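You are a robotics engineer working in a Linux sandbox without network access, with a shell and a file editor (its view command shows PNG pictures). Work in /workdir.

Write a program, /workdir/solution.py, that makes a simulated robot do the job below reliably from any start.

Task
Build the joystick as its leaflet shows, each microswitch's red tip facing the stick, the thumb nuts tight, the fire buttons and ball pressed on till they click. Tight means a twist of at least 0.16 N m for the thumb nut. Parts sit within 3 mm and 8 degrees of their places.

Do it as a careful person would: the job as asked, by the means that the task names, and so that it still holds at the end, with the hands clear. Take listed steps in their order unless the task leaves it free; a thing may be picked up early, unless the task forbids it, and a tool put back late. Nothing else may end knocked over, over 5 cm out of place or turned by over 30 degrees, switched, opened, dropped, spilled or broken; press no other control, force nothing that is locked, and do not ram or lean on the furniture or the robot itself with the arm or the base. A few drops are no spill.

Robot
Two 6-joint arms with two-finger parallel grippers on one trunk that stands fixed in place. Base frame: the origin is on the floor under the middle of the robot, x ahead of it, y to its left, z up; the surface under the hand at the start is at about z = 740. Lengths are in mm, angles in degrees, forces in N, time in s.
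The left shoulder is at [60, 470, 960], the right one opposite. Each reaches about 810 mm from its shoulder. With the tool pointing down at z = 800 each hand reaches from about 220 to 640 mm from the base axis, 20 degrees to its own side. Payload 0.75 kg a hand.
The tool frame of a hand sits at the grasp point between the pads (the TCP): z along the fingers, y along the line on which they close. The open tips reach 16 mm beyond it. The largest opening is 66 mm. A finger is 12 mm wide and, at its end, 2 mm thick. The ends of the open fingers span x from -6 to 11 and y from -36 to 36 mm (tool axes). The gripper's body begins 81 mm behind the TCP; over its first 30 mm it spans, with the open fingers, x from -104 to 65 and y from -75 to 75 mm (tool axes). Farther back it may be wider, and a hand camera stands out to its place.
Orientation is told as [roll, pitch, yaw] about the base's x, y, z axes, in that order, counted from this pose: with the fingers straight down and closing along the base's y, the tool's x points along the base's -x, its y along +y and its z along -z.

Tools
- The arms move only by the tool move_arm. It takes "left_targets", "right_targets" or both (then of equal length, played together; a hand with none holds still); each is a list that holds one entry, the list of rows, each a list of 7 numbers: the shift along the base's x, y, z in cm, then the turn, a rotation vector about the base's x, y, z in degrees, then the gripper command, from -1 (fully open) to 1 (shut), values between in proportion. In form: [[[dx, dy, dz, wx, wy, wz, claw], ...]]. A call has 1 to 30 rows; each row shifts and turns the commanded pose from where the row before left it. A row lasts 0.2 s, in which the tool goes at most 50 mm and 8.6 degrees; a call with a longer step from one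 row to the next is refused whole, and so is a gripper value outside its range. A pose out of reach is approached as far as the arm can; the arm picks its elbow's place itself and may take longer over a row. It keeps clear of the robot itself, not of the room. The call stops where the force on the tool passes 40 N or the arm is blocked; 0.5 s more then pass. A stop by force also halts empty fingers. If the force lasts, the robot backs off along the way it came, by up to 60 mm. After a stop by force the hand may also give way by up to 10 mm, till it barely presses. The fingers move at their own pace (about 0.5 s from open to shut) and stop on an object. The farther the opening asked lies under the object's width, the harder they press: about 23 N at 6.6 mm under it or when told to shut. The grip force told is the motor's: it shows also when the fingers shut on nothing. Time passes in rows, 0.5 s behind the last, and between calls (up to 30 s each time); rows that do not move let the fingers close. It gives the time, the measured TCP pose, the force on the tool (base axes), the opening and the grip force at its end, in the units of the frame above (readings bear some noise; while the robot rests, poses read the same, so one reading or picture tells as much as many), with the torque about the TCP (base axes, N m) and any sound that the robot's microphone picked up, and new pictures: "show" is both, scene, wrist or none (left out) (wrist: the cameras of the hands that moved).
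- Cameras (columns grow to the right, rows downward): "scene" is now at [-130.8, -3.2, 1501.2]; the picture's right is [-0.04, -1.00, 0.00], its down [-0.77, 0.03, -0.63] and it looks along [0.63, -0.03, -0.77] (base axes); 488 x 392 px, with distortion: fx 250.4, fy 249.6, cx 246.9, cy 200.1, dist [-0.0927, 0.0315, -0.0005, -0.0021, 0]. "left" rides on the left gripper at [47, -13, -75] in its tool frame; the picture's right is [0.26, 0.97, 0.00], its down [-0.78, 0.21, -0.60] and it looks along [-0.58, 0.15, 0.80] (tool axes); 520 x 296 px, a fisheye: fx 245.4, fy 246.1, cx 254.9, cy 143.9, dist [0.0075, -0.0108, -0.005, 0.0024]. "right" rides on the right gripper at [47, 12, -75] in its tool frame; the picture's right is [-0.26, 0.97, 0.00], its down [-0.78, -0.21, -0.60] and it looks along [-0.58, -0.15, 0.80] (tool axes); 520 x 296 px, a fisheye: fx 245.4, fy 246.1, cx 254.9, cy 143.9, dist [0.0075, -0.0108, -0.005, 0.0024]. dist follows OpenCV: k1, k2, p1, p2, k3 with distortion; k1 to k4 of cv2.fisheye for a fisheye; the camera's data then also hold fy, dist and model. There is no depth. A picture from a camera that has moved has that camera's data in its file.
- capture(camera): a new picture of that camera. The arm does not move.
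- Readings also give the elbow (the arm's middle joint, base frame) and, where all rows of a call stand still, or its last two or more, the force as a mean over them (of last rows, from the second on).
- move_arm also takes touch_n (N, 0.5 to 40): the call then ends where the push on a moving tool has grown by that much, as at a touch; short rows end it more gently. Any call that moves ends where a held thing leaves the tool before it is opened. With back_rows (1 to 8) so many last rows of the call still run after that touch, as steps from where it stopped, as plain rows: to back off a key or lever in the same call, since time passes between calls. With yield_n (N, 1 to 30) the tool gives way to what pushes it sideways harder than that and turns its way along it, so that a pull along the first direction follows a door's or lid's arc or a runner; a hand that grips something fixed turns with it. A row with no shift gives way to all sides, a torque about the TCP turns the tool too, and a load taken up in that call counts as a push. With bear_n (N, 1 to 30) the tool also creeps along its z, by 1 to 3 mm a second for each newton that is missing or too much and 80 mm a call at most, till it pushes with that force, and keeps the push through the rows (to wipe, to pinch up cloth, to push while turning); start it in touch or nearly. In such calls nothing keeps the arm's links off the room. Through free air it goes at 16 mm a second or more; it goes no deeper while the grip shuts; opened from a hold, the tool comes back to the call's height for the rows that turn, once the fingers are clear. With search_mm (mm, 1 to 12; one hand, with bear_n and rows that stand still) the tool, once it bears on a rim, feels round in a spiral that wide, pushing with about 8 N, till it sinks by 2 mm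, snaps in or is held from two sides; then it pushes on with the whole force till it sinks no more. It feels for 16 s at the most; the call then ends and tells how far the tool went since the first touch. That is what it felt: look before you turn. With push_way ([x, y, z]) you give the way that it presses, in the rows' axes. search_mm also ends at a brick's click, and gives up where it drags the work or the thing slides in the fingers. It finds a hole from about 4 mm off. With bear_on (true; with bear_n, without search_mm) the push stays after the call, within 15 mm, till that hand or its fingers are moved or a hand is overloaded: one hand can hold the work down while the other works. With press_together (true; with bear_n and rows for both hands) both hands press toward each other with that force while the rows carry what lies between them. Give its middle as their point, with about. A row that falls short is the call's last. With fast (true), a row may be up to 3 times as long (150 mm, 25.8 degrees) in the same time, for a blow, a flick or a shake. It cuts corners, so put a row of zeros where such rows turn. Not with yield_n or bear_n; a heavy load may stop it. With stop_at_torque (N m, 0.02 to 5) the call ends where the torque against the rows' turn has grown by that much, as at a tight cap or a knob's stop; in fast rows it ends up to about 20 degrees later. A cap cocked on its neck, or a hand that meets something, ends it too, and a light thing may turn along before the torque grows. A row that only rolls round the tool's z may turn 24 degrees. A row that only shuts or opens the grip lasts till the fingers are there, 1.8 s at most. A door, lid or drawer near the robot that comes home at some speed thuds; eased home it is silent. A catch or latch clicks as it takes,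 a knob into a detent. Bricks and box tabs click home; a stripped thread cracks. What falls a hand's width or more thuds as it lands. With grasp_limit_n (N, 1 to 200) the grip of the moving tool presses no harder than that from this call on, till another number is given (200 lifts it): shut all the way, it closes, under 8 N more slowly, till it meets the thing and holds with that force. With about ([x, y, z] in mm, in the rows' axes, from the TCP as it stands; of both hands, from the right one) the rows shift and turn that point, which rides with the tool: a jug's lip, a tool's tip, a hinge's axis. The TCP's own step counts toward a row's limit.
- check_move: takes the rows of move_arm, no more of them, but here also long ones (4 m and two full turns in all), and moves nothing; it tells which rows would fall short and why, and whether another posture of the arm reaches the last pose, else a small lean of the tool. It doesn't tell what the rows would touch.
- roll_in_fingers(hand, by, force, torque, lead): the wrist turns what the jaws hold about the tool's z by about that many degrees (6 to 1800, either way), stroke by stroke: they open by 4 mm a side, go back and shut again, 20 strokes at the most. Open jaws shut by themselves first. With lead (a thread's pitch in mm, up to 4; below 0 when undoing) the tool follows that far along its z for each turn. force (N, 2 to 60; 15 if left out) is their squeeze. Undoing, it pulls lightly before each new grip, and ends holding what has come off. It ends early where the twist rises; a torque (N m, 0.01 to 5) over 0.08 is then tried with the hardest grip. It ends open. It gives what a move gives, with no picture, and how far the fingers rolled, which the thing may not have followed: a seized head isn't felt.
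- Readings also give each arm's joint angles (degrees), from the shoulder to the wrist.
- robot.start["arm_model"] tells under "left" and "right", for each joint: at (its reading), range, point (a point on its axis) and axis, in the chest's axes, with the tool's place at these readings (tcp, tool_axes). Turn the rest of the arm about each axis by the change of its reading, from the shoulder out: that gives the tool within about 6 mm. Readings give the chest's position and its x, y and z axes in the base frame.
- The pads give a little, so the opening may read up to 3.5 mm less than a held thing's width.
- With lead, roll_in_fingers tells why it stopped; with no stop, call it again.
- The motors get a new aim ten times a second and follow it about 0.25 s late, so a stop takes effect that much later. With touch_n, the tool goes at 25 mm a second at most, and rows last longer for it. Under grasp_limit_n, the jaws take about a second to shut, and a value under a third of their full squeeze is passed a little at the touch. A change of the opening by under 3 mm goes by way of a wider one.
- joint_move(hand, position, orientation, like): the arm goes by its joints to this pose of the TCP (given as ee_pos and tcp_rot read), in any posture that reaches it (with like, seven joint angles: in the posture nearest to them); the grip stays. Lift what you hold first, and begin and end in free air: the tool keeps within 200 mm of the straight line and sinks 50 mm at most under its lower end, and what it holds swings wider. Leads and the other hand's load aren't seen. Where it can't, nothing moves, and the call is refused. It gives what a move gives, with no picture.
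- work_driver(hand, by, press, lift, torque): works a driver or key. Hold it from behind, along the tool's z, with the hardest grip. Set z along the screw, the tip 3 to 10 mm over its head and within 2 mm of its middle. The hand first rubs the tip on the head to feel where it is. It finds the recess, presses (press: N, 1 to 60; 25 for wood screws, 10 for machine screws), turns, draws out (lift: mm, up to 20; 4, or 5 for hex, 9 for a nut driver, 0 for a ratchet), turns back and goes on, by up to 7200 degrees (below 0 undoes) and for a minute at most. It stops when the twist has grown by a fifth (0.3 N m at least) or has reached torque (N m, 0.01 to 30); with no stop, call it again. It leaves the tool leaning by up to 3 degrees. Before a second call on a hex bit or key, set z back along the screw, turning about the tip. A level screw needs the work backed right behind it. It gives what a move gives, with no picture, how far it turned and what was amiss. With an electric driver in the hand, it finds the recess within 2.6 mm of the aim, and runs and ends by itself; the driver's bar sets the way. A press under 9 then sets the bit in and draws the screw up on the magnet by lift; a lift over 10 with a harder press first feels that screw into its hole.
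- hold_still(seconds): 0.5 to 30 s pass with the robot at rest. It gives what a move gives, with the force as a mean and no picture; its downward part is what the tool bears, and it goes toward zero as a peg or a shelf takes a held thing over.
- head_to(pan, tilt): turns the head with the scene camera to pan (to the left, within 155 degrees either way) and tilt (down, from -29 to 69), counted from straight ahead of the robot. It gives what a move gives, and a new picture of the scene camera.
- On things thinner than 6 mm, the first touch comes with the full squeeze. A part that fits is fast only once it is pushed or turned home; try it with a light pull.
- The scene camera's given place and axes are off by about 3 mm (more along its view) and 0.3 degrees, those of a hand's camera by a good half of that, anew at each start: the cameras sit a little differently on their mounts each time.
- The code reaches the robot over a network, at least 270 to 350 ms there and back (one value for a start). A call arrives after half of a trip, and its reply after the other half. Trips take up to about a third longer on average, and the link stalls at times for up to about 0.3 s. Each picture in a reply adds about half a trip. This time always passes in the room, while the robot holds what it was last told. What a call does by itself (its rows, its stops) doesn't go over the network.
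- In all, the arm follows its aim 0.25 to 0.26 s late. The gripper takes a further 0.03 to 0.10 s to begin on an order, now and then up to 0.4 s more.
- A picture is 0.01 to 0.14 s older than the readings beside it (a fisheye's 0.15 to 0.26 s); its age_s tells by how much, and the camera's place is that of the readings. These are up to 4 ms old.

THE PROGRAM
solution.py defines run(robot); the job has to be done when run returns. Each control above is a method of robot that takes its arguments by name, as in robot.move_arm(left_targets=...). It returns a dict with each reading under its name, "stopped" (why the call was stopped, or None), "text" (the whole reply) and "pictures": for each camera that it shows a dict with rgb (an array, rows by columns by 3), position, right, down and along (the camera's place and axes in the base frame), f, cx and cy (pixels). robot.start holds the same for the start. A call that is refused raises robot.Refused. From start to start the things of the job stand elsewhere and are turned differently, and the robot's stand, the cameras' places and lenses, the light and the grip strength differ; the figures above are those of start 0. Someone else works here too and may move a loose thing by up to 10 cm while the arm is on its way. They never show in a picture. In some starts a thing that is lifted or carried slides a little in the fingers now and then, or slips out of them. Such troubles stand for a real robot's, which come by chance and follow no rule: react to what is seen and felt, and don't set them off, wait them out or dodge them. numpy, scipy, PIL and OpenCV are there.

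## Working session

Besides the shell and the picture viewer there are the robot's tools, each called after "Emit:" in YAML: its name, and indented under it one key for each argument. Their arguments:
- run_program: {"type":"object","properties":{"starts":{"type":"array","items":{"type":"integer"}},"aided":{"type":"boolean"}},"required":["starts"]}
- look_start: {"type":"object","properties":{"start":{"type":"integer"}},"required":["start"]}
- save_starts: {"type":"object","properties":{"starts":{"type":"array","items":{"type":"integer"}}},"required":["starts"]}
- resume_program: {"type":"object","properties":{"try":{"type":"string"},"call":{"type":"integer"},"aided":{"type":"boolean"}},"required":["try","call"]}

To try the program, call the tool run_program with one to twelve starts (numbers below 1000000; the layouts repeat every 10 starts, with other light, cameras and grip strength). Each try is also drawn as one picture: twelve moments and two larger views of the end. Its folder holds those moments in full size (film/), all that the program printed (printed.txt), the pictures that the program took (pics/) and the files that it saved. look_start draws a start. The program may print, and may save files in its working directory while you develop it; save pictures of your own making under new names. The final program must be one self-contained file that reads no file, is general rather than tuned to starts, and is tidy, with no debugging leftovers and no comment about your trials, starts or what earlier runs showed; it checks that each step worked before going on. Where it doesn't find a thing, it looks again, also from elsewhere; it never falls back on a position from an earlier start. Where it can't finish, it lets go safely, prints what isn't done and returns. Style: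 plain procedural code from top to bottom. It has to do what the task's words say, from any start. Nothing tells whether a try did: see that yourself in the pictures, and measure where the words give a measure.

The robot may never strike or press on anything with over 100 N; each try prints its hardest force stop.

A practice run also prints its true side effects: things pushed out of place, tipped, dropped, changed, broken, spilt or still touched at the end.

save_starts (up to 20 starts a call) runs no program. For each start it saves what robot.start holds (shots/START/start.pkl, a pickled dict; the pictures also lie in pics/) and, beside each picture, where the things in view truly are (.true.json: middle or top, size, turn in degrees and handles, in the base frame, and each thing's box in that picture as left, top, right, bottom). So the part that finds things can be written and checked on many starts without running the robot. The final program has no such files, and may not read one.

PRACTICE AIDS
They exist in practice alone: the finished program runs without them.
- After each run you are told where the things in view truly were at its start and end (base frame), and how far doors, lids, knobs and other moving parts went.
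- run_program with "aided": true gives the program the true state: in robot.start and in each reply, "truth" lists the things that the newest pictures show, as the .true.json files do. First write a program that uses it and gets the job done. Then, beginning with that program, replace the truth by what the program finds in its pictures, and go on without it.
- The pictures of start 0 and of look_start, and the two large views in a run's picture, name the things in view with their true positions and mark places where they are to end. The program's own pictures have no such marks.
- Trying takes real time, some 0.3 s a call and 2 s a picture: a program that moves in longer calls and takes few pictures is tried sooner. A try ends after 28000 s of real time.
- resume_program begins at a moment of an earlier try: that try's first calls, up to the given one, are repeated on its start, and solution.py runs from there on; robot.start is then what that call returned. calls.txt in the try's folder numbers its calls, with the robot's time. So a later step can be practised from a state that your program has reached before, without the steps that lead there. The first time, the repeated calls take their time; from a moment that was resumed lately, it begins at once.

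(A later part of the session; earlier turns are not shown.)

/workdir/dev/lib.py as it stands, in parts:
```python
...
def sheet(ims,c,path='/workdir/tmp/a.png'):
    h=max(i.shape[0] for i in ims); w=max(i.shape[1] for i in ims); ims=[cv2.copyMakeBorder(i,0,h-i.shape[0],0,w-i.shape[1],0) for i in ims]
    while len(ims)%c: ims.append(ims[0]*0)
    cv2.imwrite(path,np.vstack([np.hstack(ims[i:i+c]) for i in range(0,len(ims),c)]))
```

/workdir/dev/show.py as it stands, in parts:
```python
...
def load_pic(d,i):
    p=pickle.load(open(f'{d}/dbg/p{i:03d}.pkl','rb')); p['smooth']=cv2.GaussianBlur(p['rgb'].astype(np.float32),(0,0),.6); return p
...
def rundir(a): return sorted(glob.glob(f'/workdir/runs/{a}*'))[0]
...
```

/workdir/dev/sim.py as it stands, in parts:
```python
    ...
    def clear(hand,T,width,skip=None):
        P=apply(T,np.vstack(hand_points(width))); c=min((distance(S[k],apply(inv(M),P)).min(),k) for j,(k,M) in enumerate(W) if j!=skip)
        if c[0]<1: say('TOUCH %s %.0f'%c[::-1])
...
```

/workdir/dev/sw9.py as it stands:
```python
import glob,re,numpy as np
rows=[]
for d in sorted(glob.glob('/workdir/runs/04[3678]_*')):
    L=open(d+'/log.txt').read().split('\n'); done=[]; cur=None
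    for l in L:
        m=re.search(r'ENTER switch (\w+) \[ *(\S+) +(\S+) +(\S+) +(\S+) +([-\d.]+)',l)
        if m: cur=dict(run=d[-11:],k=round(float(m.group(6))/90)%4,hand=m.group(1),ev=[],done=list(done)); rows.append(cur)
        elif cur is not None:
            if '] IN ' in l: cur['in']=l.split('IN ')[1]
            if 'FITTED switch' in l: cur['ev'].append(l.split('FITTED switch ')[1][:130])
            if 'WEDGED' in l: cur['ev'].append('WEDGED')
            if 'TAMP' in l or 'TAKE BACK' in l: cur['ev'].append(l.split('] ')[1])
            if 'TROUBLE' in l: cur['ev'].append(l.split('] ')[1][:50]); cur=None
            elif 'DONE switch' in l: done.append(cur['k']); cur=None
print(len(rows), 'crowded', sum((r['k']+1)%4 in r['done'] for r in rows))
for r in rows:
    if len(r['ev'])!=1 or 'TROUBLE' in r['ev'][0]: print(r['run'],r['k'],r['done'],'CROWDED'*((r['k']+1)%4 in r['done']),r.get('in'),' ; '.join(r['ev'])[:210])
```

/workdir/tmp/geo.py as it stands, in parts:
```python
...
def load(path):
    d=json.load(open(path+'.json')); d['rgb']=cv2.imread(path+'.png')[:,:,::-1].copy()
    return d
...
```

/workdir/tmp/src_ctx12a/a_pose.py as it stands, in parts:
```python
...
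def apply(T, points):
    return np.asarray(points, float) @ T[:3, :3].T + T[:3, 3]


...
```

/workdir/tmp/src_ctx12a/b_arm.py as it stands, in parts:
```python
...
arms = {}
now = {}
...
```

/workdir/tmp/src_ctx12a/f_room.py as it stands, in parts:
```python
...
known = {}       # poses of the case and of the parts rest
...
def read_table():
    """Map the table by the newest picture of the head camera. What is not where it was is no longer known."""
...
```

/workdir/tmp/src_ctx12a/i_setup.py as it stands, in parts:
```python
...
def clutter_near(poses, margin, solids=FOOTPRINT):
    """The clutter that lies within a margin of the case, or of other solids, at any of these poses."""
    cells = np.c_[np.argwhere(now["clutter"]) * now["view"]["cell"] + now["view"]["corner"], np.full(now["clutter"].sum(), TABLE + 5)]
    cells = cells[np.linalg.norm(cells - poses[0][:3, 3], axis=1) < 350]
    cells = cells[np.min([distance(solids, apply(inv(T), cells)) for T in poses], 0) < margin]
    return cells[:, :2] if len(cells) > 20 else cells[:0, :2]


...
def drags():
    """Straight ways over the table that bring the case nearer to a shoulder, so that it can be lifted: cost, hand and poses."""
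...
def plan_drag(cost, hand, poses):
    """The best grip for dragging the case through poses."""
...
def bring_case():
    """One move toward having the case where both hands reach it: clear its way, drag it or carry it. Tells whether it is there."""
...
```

```bash
cd /workdir && sed -i "s/04\[3678\]_\*/'+__import__('sys').argv[1]+'_*/" dev/sw9.py && python3 dev/sw9.py 050 | head; for s in 73 75 77; do echo "== $s"; grep -B16 -A6 "TAMP" runs/050_start$s/log.txt | grep -v "CHECKPOINT" | cut -c1-170 | head -30; done
```

```text
44 crowded 17
== 73
[100 277]   rub 1.20
[101 284]    at [0.6 0.1 3.4] F [-4.  8.  4.]
[102 285]    at [0.6 0.2 3.3] F [  6. -13.  12.]
[103 287]    at [1.  0.1 3.4] F [-4. 11.  8.]
[103 287]   rub 1.20
[104 293]    at [ 0.4 -0.3  3.4] F [ 1. -3.  6.]
[105 294]    at [ 0.8 -0.   3.4] F [-9. 18.  6.]
[106 296]    at [1.6 0.5 3.4] F [ 3. -6. 12.]
[106 296] IN [1.6 0.5 3.4]
[109 300]   let go to 30.60 30.40
[111 303]   fit p36 several q 0.83 [282.2 -29.7 740.6   0.1 -90. ] moved [ 0.1  0.   0.6 -0.1 -0.1  0.1]
[111 303]   fit p36 bush q 0.33 [282.5 -12.4 747.3   0.2  29. ] moved [-0.  -0.8 -1.7 -0.1 -0.   0. ]
[111 303]   fit p36 bush q 0.90 [282.8 -13.5 750.1  24.   26.7] moved [ -0.3  -1.9  -1.  -20.   13.1   0. ]
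[111 303]   fit p36 bush q 0.90 [282.7 -13.6 750.3  24.   26.8] moved [ -0.4  -1.9  -4.7 -19.9  13.3   0.1]
[111 303] FITTED bush [ -0.4  -1.9   1.  -20.   13.1   0. ] true [0.  0.  8.5] yaw -102 tilt 22 case [283.0, -27.0] -90.00
[111 303] TAMP
[115 309]   settle [-1.1  2.9 -2.2] -> [ 0.3 -0.1 -0.3] 2
[118 320] BEAR 5 [0.3 1.3 9.8] [-15.9   2.3  20.2] clicks 0
[121 325]   fit p37 several q 0.88 [282.1 -29.8 740.7   0.1 -90. ] moved [ 0.1 -0.1  0.7 -0.1 -0.1 -0. ]
[121 325]   fit p37 bush q 0.79 [282.4 -11.6 748.1   0.9  29. ] moved [ 0.3  0.  -1.1 -0.2  0.8  0. ]
[121 325]   fit p37 bush q 0.72 [278.4 -14.3 755.2  13.5  29.3] moved [-4.5 -0.4  4.   2.8 13.1 -0. ]
[121 325]   fit p37 bush q 0.71 [278.1 -14.6 756.1  14.1  29.3] moved [-4.9 -0.5  0.9  2.9 13.7 -0.1]
== 75
[93 266] ENTER bush left [-18.    0.    8.5   0.   29. ] err [ 0.4 -0.3 20. ] in hand [ 3.1  0.2 24.7] q [-67. -32.  57.   0.  65. -17.]
[95 270]   fit p35 bush q 0.67 [272.3 -15.7 758.8   0.8 -49.2] moved [ 1.1  0.1  0.3 -0.3  0.4 -0. ]
[95 270]   fit p35 bush q 0.74 [271.9 -15.2 759.9   0.9 -49.2] moved [-0.6 -0.1  1.  -0.1  0.7 -0. ]
[95 270]   fit p35 several q 0.84 [274.7 -32.  740.4   0.5 -78.2] moved [-0.1  0.3  0.4 -0.4  0.4  0. ]
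[95 270]   lined [1.4 0.8 9.8] 0
[96 272]    at [-1.7 -0.1  2.4] F [-6. 13.  4.]
[97 273]    at [0.3 0.3 2.6] F [-8. 19.  8.]
[98 274]    at [0.5 0.4 2.5] F [-2.  6.  8.]
[98 274] IN [0.5 0.4 2.5]
[101 279]   let go to 30.40 30.30
[103 282]   fit p36 several q 0.83 [274.2 -32.4 740.5   0.5 -78.4] moved [ 0.4 -0.6  0.5 -0.4  0.3 -0.1]
[103 282]   fit p36 bush q 0.50 [269.7 -14.1 749.1   0.4 -49.4] moved [-1.2 -0.2 -0.  -0.1 -0.2 -0. ]
[103 282]   fit p36 bush q 0.88 [268.8 -12.4 754.3  24.1 -48.4] moved [-3.1  0.1  3.2  4.9 23.3 -0. ]
[103 282]   fit p36 bush q 0.85 [268.6 -12.3 754.7  24.2 -48.4] moved [-3.2  0.1 -0.4  4.8 23.4  0. ]
[103 282] FITTED bush [-3.1  0.1  5.2  4.9 23.3 -0. ] true [ 0.1 -0.9  8.5] yaw 165 tilt 21 case [276.0, -32.0] -79.00
[103 282] TAMP
[106 287]   settle [ 0.9 -0.1  1.4] -> [0.  0.  0.1] 1
[109 297] BEAR 5 [-4.9 12.2  6.3] [-20.   -3.6  19.6] clicks 0
[112 302]   fit p37 several q 0.85 [274.1 -32.2 740.6   0.4 -78.3] moved [-0.2 -0.1  0.6 -0.4  0.2  0. ]
[112 302]   fit p37 bush q 0.88 [271.  -14.6 747.6   0.7 -49.3] moved [ 0.3  0.4 -1.6 -0.3  0.1  0. ]
[112 302]   fit p37 bush q 0.89 [269.8 -14.1 748.9   4.2 -49.4] moved [-0.8 -0.2 -2.2 -2.1  3.1  0. ]
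[112 302]   fit p37 bush q 0.90 [269.5 -13.8 749.9   4.8 -49.4] moved [-1.3 -0.2 -5.3 -2.1  3.9  0. ]
== 77
[105 282]    at [-2.3 -1.1  3.4] F [-1.  1.  4.]
[105 282]   rub 1.20
[106 288]    at [-0.6 -1.   3.4] F [ 2. -5.  7.]
[106 288]   rub 1.20
[107 295]    at [-0.5 -1.1  3.4] F [-2.  3.  6.]
[108 296]    at [-0.7 -1.1  3.4] F [-6. 12.  7.]
[109 298]    at [-0.1 -0.5  2.9] F [-8. 19.  7.]
[109 298] IN [-0.1 -0.5  2.9]
[115 312] WEDGED 6
[115 312]   let go to 30.90 31.20
[117 314]   fit p37 several q 0.81 [279.7 -33.2 740.8   0.5 -89.7] moved [-2.5 -0.2  0.8 -0.4  0.3  0.8]
[117 314]   fit p37 bush q 0.51 [279.1 -14.8 752.4   1.4 -60.7] moved [-0.7 -0.4  3.  -0.2  0.9 -0. ]
[117 314]   fit p37 bush q 0.93 [277.2 -13.3 754.4  21.6 -62. ] moved [-3.  -1.2  3.  -6.8 19.9 -0. ]
[117 314]   fit p37 bush q 0.93 [277.2 -13.1 754.8  21.5 -62. ] moved [-3.1 -1.2 -0.7 -6.6 20.  -0. ]
[117 314] FITTED bush [-3.  -1.2  5.  -6.8 19.9 -0. ] true [ 0.9 -0.5  8.5] yaw 9 tilt 17 case [281.0, -32.0] -90.00
[117 314] TAMP
[121 321]   settle [0.3 1.1 2.4] -> [ 0.1 -0.4  0.1] 2
[124 331] BEAR 5 [-0.4  0.  12. ] [-16.7  -2.8  19.3] clicks 0
[127 336]   fit p38 several q 0.82 [279.7 -32.9 740.5   0.5 -89.7] moved [-0.3 -0.   0.5 -0.4  0.2  0. ]
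[127 336]   fit p38 bush q 0.82 [279.7 -14.9 747.8   1.3 -60.7] moved [-0.   0.  -1.3 -0.4  0.7 -0. ]
[127 336]   fit p38 bush q 0.83 [278.5 -14.3 749.4   5.2 -60.8] moved [-1.1 -0.7 -1.6 -3.4  3.3 -0. ]
[127 336]   fit p38 bush q 0.84 [277.8 -14.1 750.6   6.8 -60.9] moved [-1.7 -1.2 -4.5 -5.   4.   0. ]
```

```bash
cd /workdir && cat dev/offl.py | head -40; sed -n '/^def free_places/,/^# Places/p' src/g_plan.py; sed -n '/^def pose_costs/,/^def /p;/^def posture_cost/,/^def /p' src/f_room.py
```

```text
"""offl.py : replay bring_case decisions from saved checkpoints"""
import lib; from lib import *
import time
for d in sorted(glob.glob('/workdir/runs/037_start[1479]')):
  for f in sorted(glob.glob(d+'/cp_case_*'),key=lambda f:int(f.split('_')[-1][:-4])):
    s=pickle.load(open(f,'rb')); arms.update(s['arms']); now.clear(); now.update(s['now']); known.clear(); known.update(s['known']); now['lifting range']=LIFTING_RANGE
    if 'case' not in known: continue
    lib.get_bearings=lambda:None
    lib.clear_away=lambda c,r:print('   clear',c.mean(0),len(r)); lib.drag_case=lambda h,g:print('   drag',h,g[:2,3]); lib.take=lambda p:print('   lift',p['hand'],solve(p['hand'],p['at']@p['grip'])); lib.lay_down=lambda h,p:None
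    t=time.time(); print(f[14:],known['case'][:2,3]); bring_case(); print('   %.1fs'%(time.time()-t))
def free_places(kind, seats=(), reserved=()):
    """Poses at which a thing can be laid down, and how ill they suit a new, upright grip on it for one of the seats."""
    grid = np.mgrid[260:600:15, -300:301:15, TABLE + 4:TABLE + 5].reshape(3, -1).T
    cost = np.min([upright_cost(hand, grid) + (upright_cost(hand, (known["case"] @ seats)[:, :3, 3]).min(initial=8) if len(seats) else 0)
                   for hand in fitters(kind)], 0)
    room = room_at(grid, kind)
    for T in [*reserved, known["case"]] if "case" in known and kind != "case" else reserved:
        room = np.minimum(room, distance(FOOTPRINT, apply(inv(T), grid)) - 28)
    size = np.abs(HULL[kind][:, :2]).max(0).min()
    cost = np.where(room > size + 20, np.minimum(cost, 30) + (np.maximum(size + 45 - room, 0) / 12) ** 2, np.inf)
    best = [i for i in np.argsort(cost)[:300] if np.isfinite(cost[i])]
    poses = np.array([flat(*grid[i, :2], TABLE, yaw) for i in best for yaw in range(0, 360, 20)]).reshape(-1, 4, 4)
    outline = HULL[kind][cv2.convexHull(HULL[kind][:, :2].astype(np.float32), returnPoints=False)[:, 0]]
    outline = np.vstack([segment(a, b, 12)[0] for a, b in zip(outline, np.roll(outline, 1, 0))]) * (1, 1, 0) + (0, 0, 4)
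    return poses, np.repeat(cost[best], 18) + np.where(room_at(spread(poses, outline), kind).min(-1, initial=99) > 15, 0, np.inf)


def plan_move(kind, T, places, place_costs, hands=HANDS, within=np.inf):
    """The cheapest way to take a thing, with the hand within a distance of its shoulder, and lay it at one of several poses."""
    plans = [dict(cost=np.inf)]
    ways = HOLDS[kind][-1:] if has_fallen(T) else HOLDS[kind]
    for hand, way in itertools.product(hands, ways if len(places) else ()):
        grips, turned, costs, _ = pick_options(hand, kind, T, way)
        costs[np.linalg.norm(spread(turned @ grips, [(0, 0, -80)])[:, 0, :2] - arms[hand]["shoulder"][:2], axis=1) > within] = np.inf
        best = np.argsort(costs)[:16]
        extra = costs[best] + (place_costs + np.linalg.norm(places[:, :2, 3] - T[:2, 3], axis=1) / 300)[:, None]
        total = pose_costs(hand, places[:, None] @ grips[best], way["opening"], 10, 3, kind, extra)
        place, i = np.unravel_index(total.argmin(), total.shape)
        plans.append(dict(cost=total.min(), hand=hand, kind=kind, way=way, at=turned[best[i]], grip=grips[best[i]], to=places[place]))
    return min(plans, key=lambda plan: plan["cost"])


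# Places for the case where both hands reach it from straight above, and how much each is disliked.
def posture_cost(hand, q):
    """What speaks against a posture: a stretched elbow, a straight wrist, a joint near its limit."""
    spare = slack(hand, q)
    cost = (np.maximum(45 - q[..., 2], 0) / 12) ** 2 + (np.maximum(30 - q[..., 4], 0) / 9) ** 2 + (np.maximum(4.5 - spare[..., 1], 0) / 2) ** 2
    cost += np.maximum(np.abs(q[..., 3]) - 60, 0) / 40 + np.maximum(np.abs(q[..., 5]) - 150, 0) / 15
    return np.where((spare > (4, 0.3, 4, 4, 4, 3)).all(-1), cost, np.inf)


def pose_costs(hand, poses, width, wanted, least, without=None, extra=0.0):
def pose_costs(hand, poses, width, wanted, least, without=None, extra=0.0):
    """The cost of each tool pose, by posture and by the room that the fingers have; the bulky parts need more."""
    cost = posture_cost(hand, solve(hand, poses)) + extra
    cost[cost > np.sort(cost, axis=None)[:700][-1]] = np.inf
    usable = np.isfinite(cost)
    blades, bulk = (spread(poses[usable], points) for points in hand_points(width))
    room = room_at(blades, without).min(-1, initial=np.inf)
    bulk_room = np.minimum(room_at(bulk, without), bulk[..., 2] - TABLE).min(-1, initial=np.inf)
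    cost[usable] += np.where((room < least) | (bulk_room < 3), np.inf,
                             3 * np.maximum((wanted - room) / (wanted - least), 0) ** 2 + (np.maximum(14 - bulk_room, 0) / 6) ** 2)
    return cost


def lifted(hand, q, height):
```

```bash
cd /workdir && sed -n 1,135p src/f_room.py; ls runs/050_start71/dbg | tr '\n' ' '
```

```text
# ------------------------------------------------------------------------- the table and moving over it

AREA = ((215.0, -620.0), (520.0, 1240.0))   # corner and size of the part of the table that is searched
KEEP_OUT = [block(40, 0, 145, 700, TABLE, 828, DARK), block(840, 0, 100, 900, TABLE, 1100, DARK)]   # the robot's stand, the leaflets
LOW_THINGS, TALL_THINGS = 34.0, 90.0
known = {}       # poses of the case and of the parts rest
built = []       # kinds and seats of the parts that are in the case
sightings = []   # views of the large things, for calibrating the joints


def is_built(kind):
    return any(kind == other for other, _ in built)


def assembly():
    """The solids of the case and of what is built into it, as far as they can show."""
    solids = SOLIDS["case"] + [s for kind, seat in built for s in moved(SOLIDS[kind], seat)]
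    return [s for s in solids if s["z"][1] > 39 or not is_built("cover")]


def bodies(without=None):
    """Solids and poses of everything whose place is known."""
    things = []
    if "case" in known and without != "case":
        things += [("case", known["case"])] + [(kind, known["case"] @ seat) for kind, seat in built]
    if "rest" in known:
        on_rest = [("gate", known["rest"]), ("shaft", known["rest"] @ SHAFT_ON_REST)]
        things += [("rest", known["rest"])] + [(kind, T) for kind, T in on_rest if kind != without and not now[kind + " taken"]]
    return [(SOLIDS[kind], T) for kind, T in things]


def silhouette(pic, view, points):
    """The cells of a top view that a thing with these outer points covers."""
    eye = pic["pose"][:3, 3]
    shadow = eye[:2] + (points[:, :2] - eye[:2]) * (TABLE + 6 - eye[2]) / (points[:, 2:] - eye[2])
    outline = cv2.convexHull(((shadow - view["corner"]) / view["cell"])[:, ::-1].round().astype(np.int32))
    return cv2.fillConvexPoly(np.zeros(view["seen"].shape, np.uint8), outline, 1)


def map_room():
    now["room"] = np.minimum(cv2.distanceTransform((~now["clutter"]).astype(np.uint8), cv2.DIST_L2, 5), 500) * now["view"]["cell"]


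def covered(points, margin):
    """The cells of the head camera's map that lie within a margin of a thing."""
    size = 2 * int(margin / now["view"]["cell"]) + 1
    return cv2.dilate(silhouette(now["scene"], now["view"], points), np.ones((size, size), np.uint8)) > 0


def explain(points):
    """Take a thing off the map of the clutter, with the slivers that it leaves there."""
    near = covered(points, 10)
    count, patches = cv2.connectedComponents(now["clutter"].astype(np.uint8))
    inside, whole = (np.bincount(cells, minlength=count) for cells in (patches[near], patches.ravel()))
    now["clutter"] &= ~(near | (inside > 0.6 * whole)[patches] & covered(points, 24))
    map_room()


def trim_map(pic, T):
    """Take off the map what a picture from above shows to be bare table about a pose: the head camera cannot see behind things."""
    view = top_view(pic, *AREA, now["view"]["cell"])
    unsure = cv2.dilate((view["masks"]["any"] | ~view["seen"]).astype(np.uint8), np.ones((5, 5), np.uint8)) > 0
    now["clutter"] &= unsure | ~covered(T[None, :3, 3], 90)
    map_room()


def room_at(points, without=None):
    """How far points are from everything but the table top."""
    view = now["view"]
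    cells = np.clip(((points[..., :2] - view["corner"]) / view["cell"]).round().astype(int), 0, np.array(view["seen"].shape) - 1)
    top = TABLE + (LOW_THINGS if len(known) == 2 else TALL_THINGS)
    room = np.minimum(np.maximum(now["room"][cells[..., 0], cells[..., 1]], points[..., 2] - top), distance(KEEP_OUT, points))
    for solids, T in bodies(without):
        near = (np.abs(points - T[:3, 3]) < 150).all(-1)
        room[near] = np.minimum(room[near], distance(solids, apply(inv(T), points[near])))
    return room


def hand_points(width):
    """Points all over a hand whose fingers are that far apart: first those of the blades, then those of the bulky rest."""
    blade = [(x, y, TIP[2] - d) for d in (0, 2, 4, 7, 10, 14, 19, 25, 32, 39, 46)
             for x in np.linspace(-1.1 - 0.3 * d, 9 + 0.2 * d, 5 if d < 20 else 4) for y in (0, 2 + 0.43 * d)]
    blades = np.vstack([(np.array(blade) + (0, width / 2, 0)) * (1, side, 1) for side in (-1, 1)])
    rail = [(x, y, z) for x, z in ((-36, -81), (0, -78), (34, -81), (34, -115), (-36, -115)) for y in np.linspace(-77, 77, 9)]
    cameras = [(x, y, z) for x, z in ((40, -62), (53, -69), (66, -81), (66, -111), (-60, -98), (-82, -98), (-108, -98), (-118, -140))
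               for y in (-30, -10, 10, 30)]
    return blades, np.vstack([*finger_points(width, -1)[1:], *finger_points(width, 1)[1:], rail, cameras])


def spread(poses, points):
    return np.einsum("...ij,nj->...ni", poses[..., :3, :3], points) + poses[..., None, :3, 3]


def posture_cost(hand, q):
    """What speaks against a posture: a stretched elbow, a straight wrist, a joint near its limit."""
    spare = slack(hand, q)
    cost = (np.maximum(45 - q[..., 2], 0) / 12) ** 2 + (np.maximum(30 - q[..., 4], 0) / 9) ** 2 + (np.maximum(4.5 - spare[..., 1], 0) / 2) ** 2
    cost += np.maximum(np.abs(q[..., 3]) - 60, 0) / 40 + np.maximum(np.abs(q[..., 5]) - 150, 0) / 15
    return np.where((spare > (4, 0.3, 4, 4, 4, 3)).all(-1), cost, np.inf)


def pose_costs(hand, poses, width, wanted, least, without=None, extra=0.0):
    """The cost of each tool pose, by posture and by the room that the fingers have; the bulky parts need more."""
    cost = posture_cost(hand, solve(hand, poses)) + extra
    cost[cost > np.sort(cost, axis=None)[:700][-1]] = np.inf
    usable = np.isfinite(cost)
    blades, bulk = (spread(poses[usable], points) for points in hand_points(width))
    room = room_at(blades, without).min(-1, initial=np.inf)
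    bulk_room = np.minimum(room_at(bulk, without), bulk[..., 2] - TABLE).min(-1, initial=np.inf)
    cost[usable] += np.where((room < least) | (bulk_room < 3), np.inf,
                             3 * np.maximum((wanted - room) / (wanted - least), 0) ** 2 + (np.maximum(14 - bulk_room, 0) / 6) ** 2)
    return cost


def lifted(hand, q, height):
    """Joint angles for the same pose higher up, and nearer to the shoulder if need be."""
    T = raised(forward(hand, q), height)
    for _ in range(40):
        if solve(hand, T)[2] > min(q[2], 35) - 3:
            break
        T[:2, 3] += 3 * unit(arms[hand]["shoulder"] - T[:3, 3])[:2]
    return solve(hand, T)


def route(hand, goal, margin):
    """Joint angles that lead to a goal, rising over what is in the way."""
    start, held = joints(hand), arms[hand]["held"]
    points = np.vstack([*hand_points(opening(hand)), *([apply(held["pose"], HULL[held["kind"]])] if held else [])])
    lowest = [spread(forward(hand, q), points)[:, 2].min() for q in (start, goal)]
    for level in np.arange(TABLE + 45, TABLE + 260, 15):
        ups = [[lifted(hand, q, h) for h in np.linspace(0, max(level - low, 0), 2 + int(max(level - low, 0) / 30))]
               for q, low in zip((start, goal), lowest)]
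        X = spread(forward(hand, np.linspace(ups[0][-1], ups[1][-1], 30)), points)
        if np.minimum(room_at(X, held and held["kind"]), X[..., 2] - TABLE - 15).min() > margin:
            break
fits.pkl p001.pkl p002.pkl p003.pkl p004.pkl p005.pkl p006.pkl p007.pkl p008.pkl p009.pkl p010.pkl p011.pkl p012.pkl p013.pkl p014.pkl p015.pkl p016.pkl p017.pkl p018.pkl p019.pkl p020.pkl p021.pkl p022.pkl p023.pkl p024.pkl p025.pkl p026.pkl p027.pkl p028.pkl p029.pkl p030.pkl p031.pkl p032.pkl p033.pkl 
```

```bash
cd /workdir && sed -n 135,224p src/f_room.py; cat > dev/dead71.py <<'EOF'
import lib; from show import *
G = bring_case.__globals__
d = rundir('050_start71')
for i in range(14, 34):
    p = pickle.load(open(f'{d}/dbg/p{i:03d}.pkl', 'rb')); print(i, p['camera'], p['n'], end=' | ')
EOF
cd dev; python3 dead71.py
```

```text
            break
    return ups[0][1:] + ups[1][::-1]


def travel(hand, goal, margin=18.0):
    """Go to true joint angles. An arm that is stopped tries once more, higher and slower."""
    if not (step_to(hand, route(hand, goal, margin), pace=0.6 if arms[hand]["held"] else 1.0)
            or step_to(hand, route(hand, goal, margin + 15), pace=0.25)):
        raise Trouble(f"the {hand} arm was stopped on its way")


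def parking(hand):
    return solve(hand, flat(270, 490 * arms[hand]["side"], 930) @ FINGERS_DOWN)


def park(hand):
    if np.abs(joints(hand) - parking(hand)).max() > 9:
        travel(hand, parking(hand))


def read_table():
    """Map the table by the newest picture of the head camera. What is not where it was is no longer known."""
    now["scene"] = develop("scene")
    now["view"] = view = top_view(now["scene"], *AREA, 2.0)
    now["clutter"] = view["masks"]["any"].copy()
    for kind, T in list(known.items()):
        if now["clutter"][covered(apply(T, HULL[kind]), 0)].mean() < 0.65:
            now[kind + " was"] = known.pop(kind)
    outlines = [apply(T, hull_points(solids)) for solids, T in bodies() + [(KEEP_OUT[:1], np.eye(4))]]
    now["blobs"] = blobs_in(view) + blobs_in(view, np.any([covered(points, 6) for points in outlines], 0))
    for points in outlines:
        explain(points)


def survey():
    """Take both hands out of the view and map the table."""
    for hand in HANDS:
        park(hand)
    call("capture", camera="scene")
    read_table()


def look_at(hand, point, far=1.0, heading=None):
    """Put the hand's camera where it sees a point steeply from above, between the fingers, and take a picture."""
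    out = unit((np.array(point) - arms[hand]["shoulder"]) * (1, 1, 0))
    poses = np.array([frame(point, lean * np.cross(out, UP)) @ flat(0, 0, 0, yaw) @ FINGERS_DOWN @ frame(-far * np.array(spot))
                      for lean in (0, 12, 24, 36) for yaw in range(0, 360, 15) for spot in ((-35, 0, 95), (-85, 0, 100))])
    sight = unit(point - (poses @ arms[hand]["mount"])[:, :3, 3])
    cost = pose_costs(hand, poses, 66, 45, 20) + (np.degrees(np.arccos(-sight[:, 2])) / 25) ** 2
    cost += np.abs(solve(hand, poses) - joints(hand)).max(1) / 120
    if heading is not None:
        cost += np.abs(wrap(np.degrees(np.arctan2(-poses[:, 1, 0], -poses[:, 0, 0])) - heading)) / 10
    if not np.isfinite(cost.min()):
        raise Trouble("a place cannot be looked at")
    arms[hand]["claw"] = arms[hand]["claw"] if arms[hand]["held"] else -1.0
    travel(hand, solve(hand, poses[cost.argmin()]))
    return snap(hand)


def calibrate():
    """Find the joints' offsets that make all sightings of a thing agree, with the thing level at its height."""
    marks = list(dict.fromkeys(s["mark"] for s in sightings))

    def seen_at(s, offsets):
        return forward(s["hand"], s["joints"] + offsets[HANDS.index(s["hand"])]) @ arms[s["hand"]]["mount"] @ s["seen"]

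    def misfit(x):
        offsets, places = x[:12].reshape(2, 6), x[12:].reshape(-1, 3)
        rows = [x[:12] / np.tile([1.5, 2, 2, 2, 2, 4], 2)]
        for s in sightings:
            px, py, yaw = places[marks.index(s["mark"])]
            rows.append(s["weights"] @ six(inv(seen_at(s, offsets)) @ flat(px, py, s["height"], yaw)))
        return np.concatenate(rows)

    offsets = [arms[hand]["offset"] for hand in HANDS]
    first = [seen_at(next(s for s in sightings if s["mark"] == mark), offsets) for mark in marks]
    x = least_squares(misfit, np.concatenate(offsets + [(*T[:2, 3], yaw_of(T)) for T in first]), loss="soft_l1", f_scale=2, max_nfev=30).x
    for hand, offset in zip(HANDS, x[:12].reshape(2, 6)):
        arms[hand]["offset"] = offset
    return seen_at(sightings[-1], x[:12].reshape(2, 6))


def add_sighting(hand, pic, T, information, mark, height=TABLE):
    """Calibrate with one more view of a thing, and give its pose as it then appears."""
    scatter = np.linalg.inv(information / 9 + 1e-3 * np.eye(6)) + np.diag(np.square([0.7, 0.7, 0.7, 0.15, 0.15, 0.15]))
    sightings.append(dict(hand=hand, joints=pic["joints"], seen=inv(pic["pose"]) @ T, mark=mark, height=height,
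                          weights=np.linalg.cholesky(np.linalg.inv(scatter)).T))
    return calibrate()


14 left 25 | 15 scene 27 | 16 left 29 | 17 scene 31 | 18 right 33 | 19 right 35 | 20 scene 46 | 21 right 48 | 22 scene 50 | 23 scene 51 | 24 right 53 | 25 scene 55 | 26 scene 56 | 27 right 58 | 28 scene 60 | 29 scene 61 | 30 right 63 | 31 scene 65 | 32 scene 66 | 33 right 68 | 
```

```bash
cd /workdir && cat > dev/dead71.py <<'EOF'
import lib; from show import *
G = bring_case.__globals__
d = rundir('050_start71')
s=pickle.load(open(d+'/cp_case_44.pkl','rb')); arms.update(s['arms']); now.clear(); now.update(s['now']); known.clear(); known.update(s['known'])
sc = load_pic(d, 20)
G['develop'] = lambda c: sc
G['survey'] = read_table
read_table()
G['get_bearings'] = read_table
ways = sorted(drags(), key=lambda way: way[0])[:12]
for w in ways:
    p = plan_drag(*w); c = clutter_near(w[2], 8)
    print('%.1f'%w[0], w[1], w[2][-1][:2,3], 'plan %.1f' % p['cost'], len(c), c.mean(0) if len(c) else '', c.min(0) if len(c) else '', c.max(0) if len(c) else '')
v = now['view']; im = np.zeros(v['seen'].shape + (3,), np.uint8); im[v['masks']['any']] = 90; im[now['clutter']] = 255
drag = min((plan_drag(*way) for way in ways[:8]), key=lambda plan: plan["cost"])
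for T in (drag['poses'][0], drag['poses'][-1]):
    cv2.polylines(im, [((apply(T, np.array([(92,55,0),(92,-55,0),(-92,-55,0),(-92,55,0)]))[:, :2] - v['corner'])/2)[:, ::-1].round().astype(np.int32)], True, (0,255,0), 1)
c = clutter_near(drag['poses'], 8 if np.isfinite(drag['cost']) else 70)
for x in ((c - v['corner'])/2).round().astype(int): im[x[0], x[1]] = (0,0,255)
a = cv2.resize(im[::-1, ::-1], None, fx=2, fy=2, interpolation=cv2.INTER_NEAREST)
b = cv2.resize(sc['rgb'][60:290, 40:460, ::-1], None, fx=2.9, fy=2.9, interpolation=cv2.INTER_CUBIC)
sheet([a, b], 1)
EOF
cd dev; python3 dead71.py
```

```text
7.6 right [ 513.41 -215.89] plan 9.2 269 [ 558.29 -229.55] [ 453. -316.] [601. -36.]
7.9 right [ 500.76 -183.62] plan inf 353 [ 475.16 -109.78] [ 439. -252.] [585. -26.]
9.9 right [ 481.91 -170.42] plan inf 594 [454.87 -90.61] [ 421. -176.] [483. -24.]
10.8 right [ 474.84 -146.44] plan inf 712 [453.04 -81.62] [ 421. -176.] [483. -24.]
10.9 right [ 452.45 -135.3 ] plan 11.6 713 [453.02 -81.55] [ 421. -176.] [483. -24.]
11.2 right [398.76 -69.3 ] plan inf 689 [453.46 -78.35] [ 421. -170.] [483. -24.]
11.3 right [ 442.72 -114.45] plan 12.2 751 [449.42 -87.71] [ 379. -212.] [483. -24.]
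11.3 right [424.95 -94.31] plan inf 739 [450.06 -85.37] [ 361. -192.] [483. -24.]
11.8 right [ 535.51 -246.57] plan 12.0 737 [ 585.38 -296.35] [ 561. -348.] [ 613. -234.]
```

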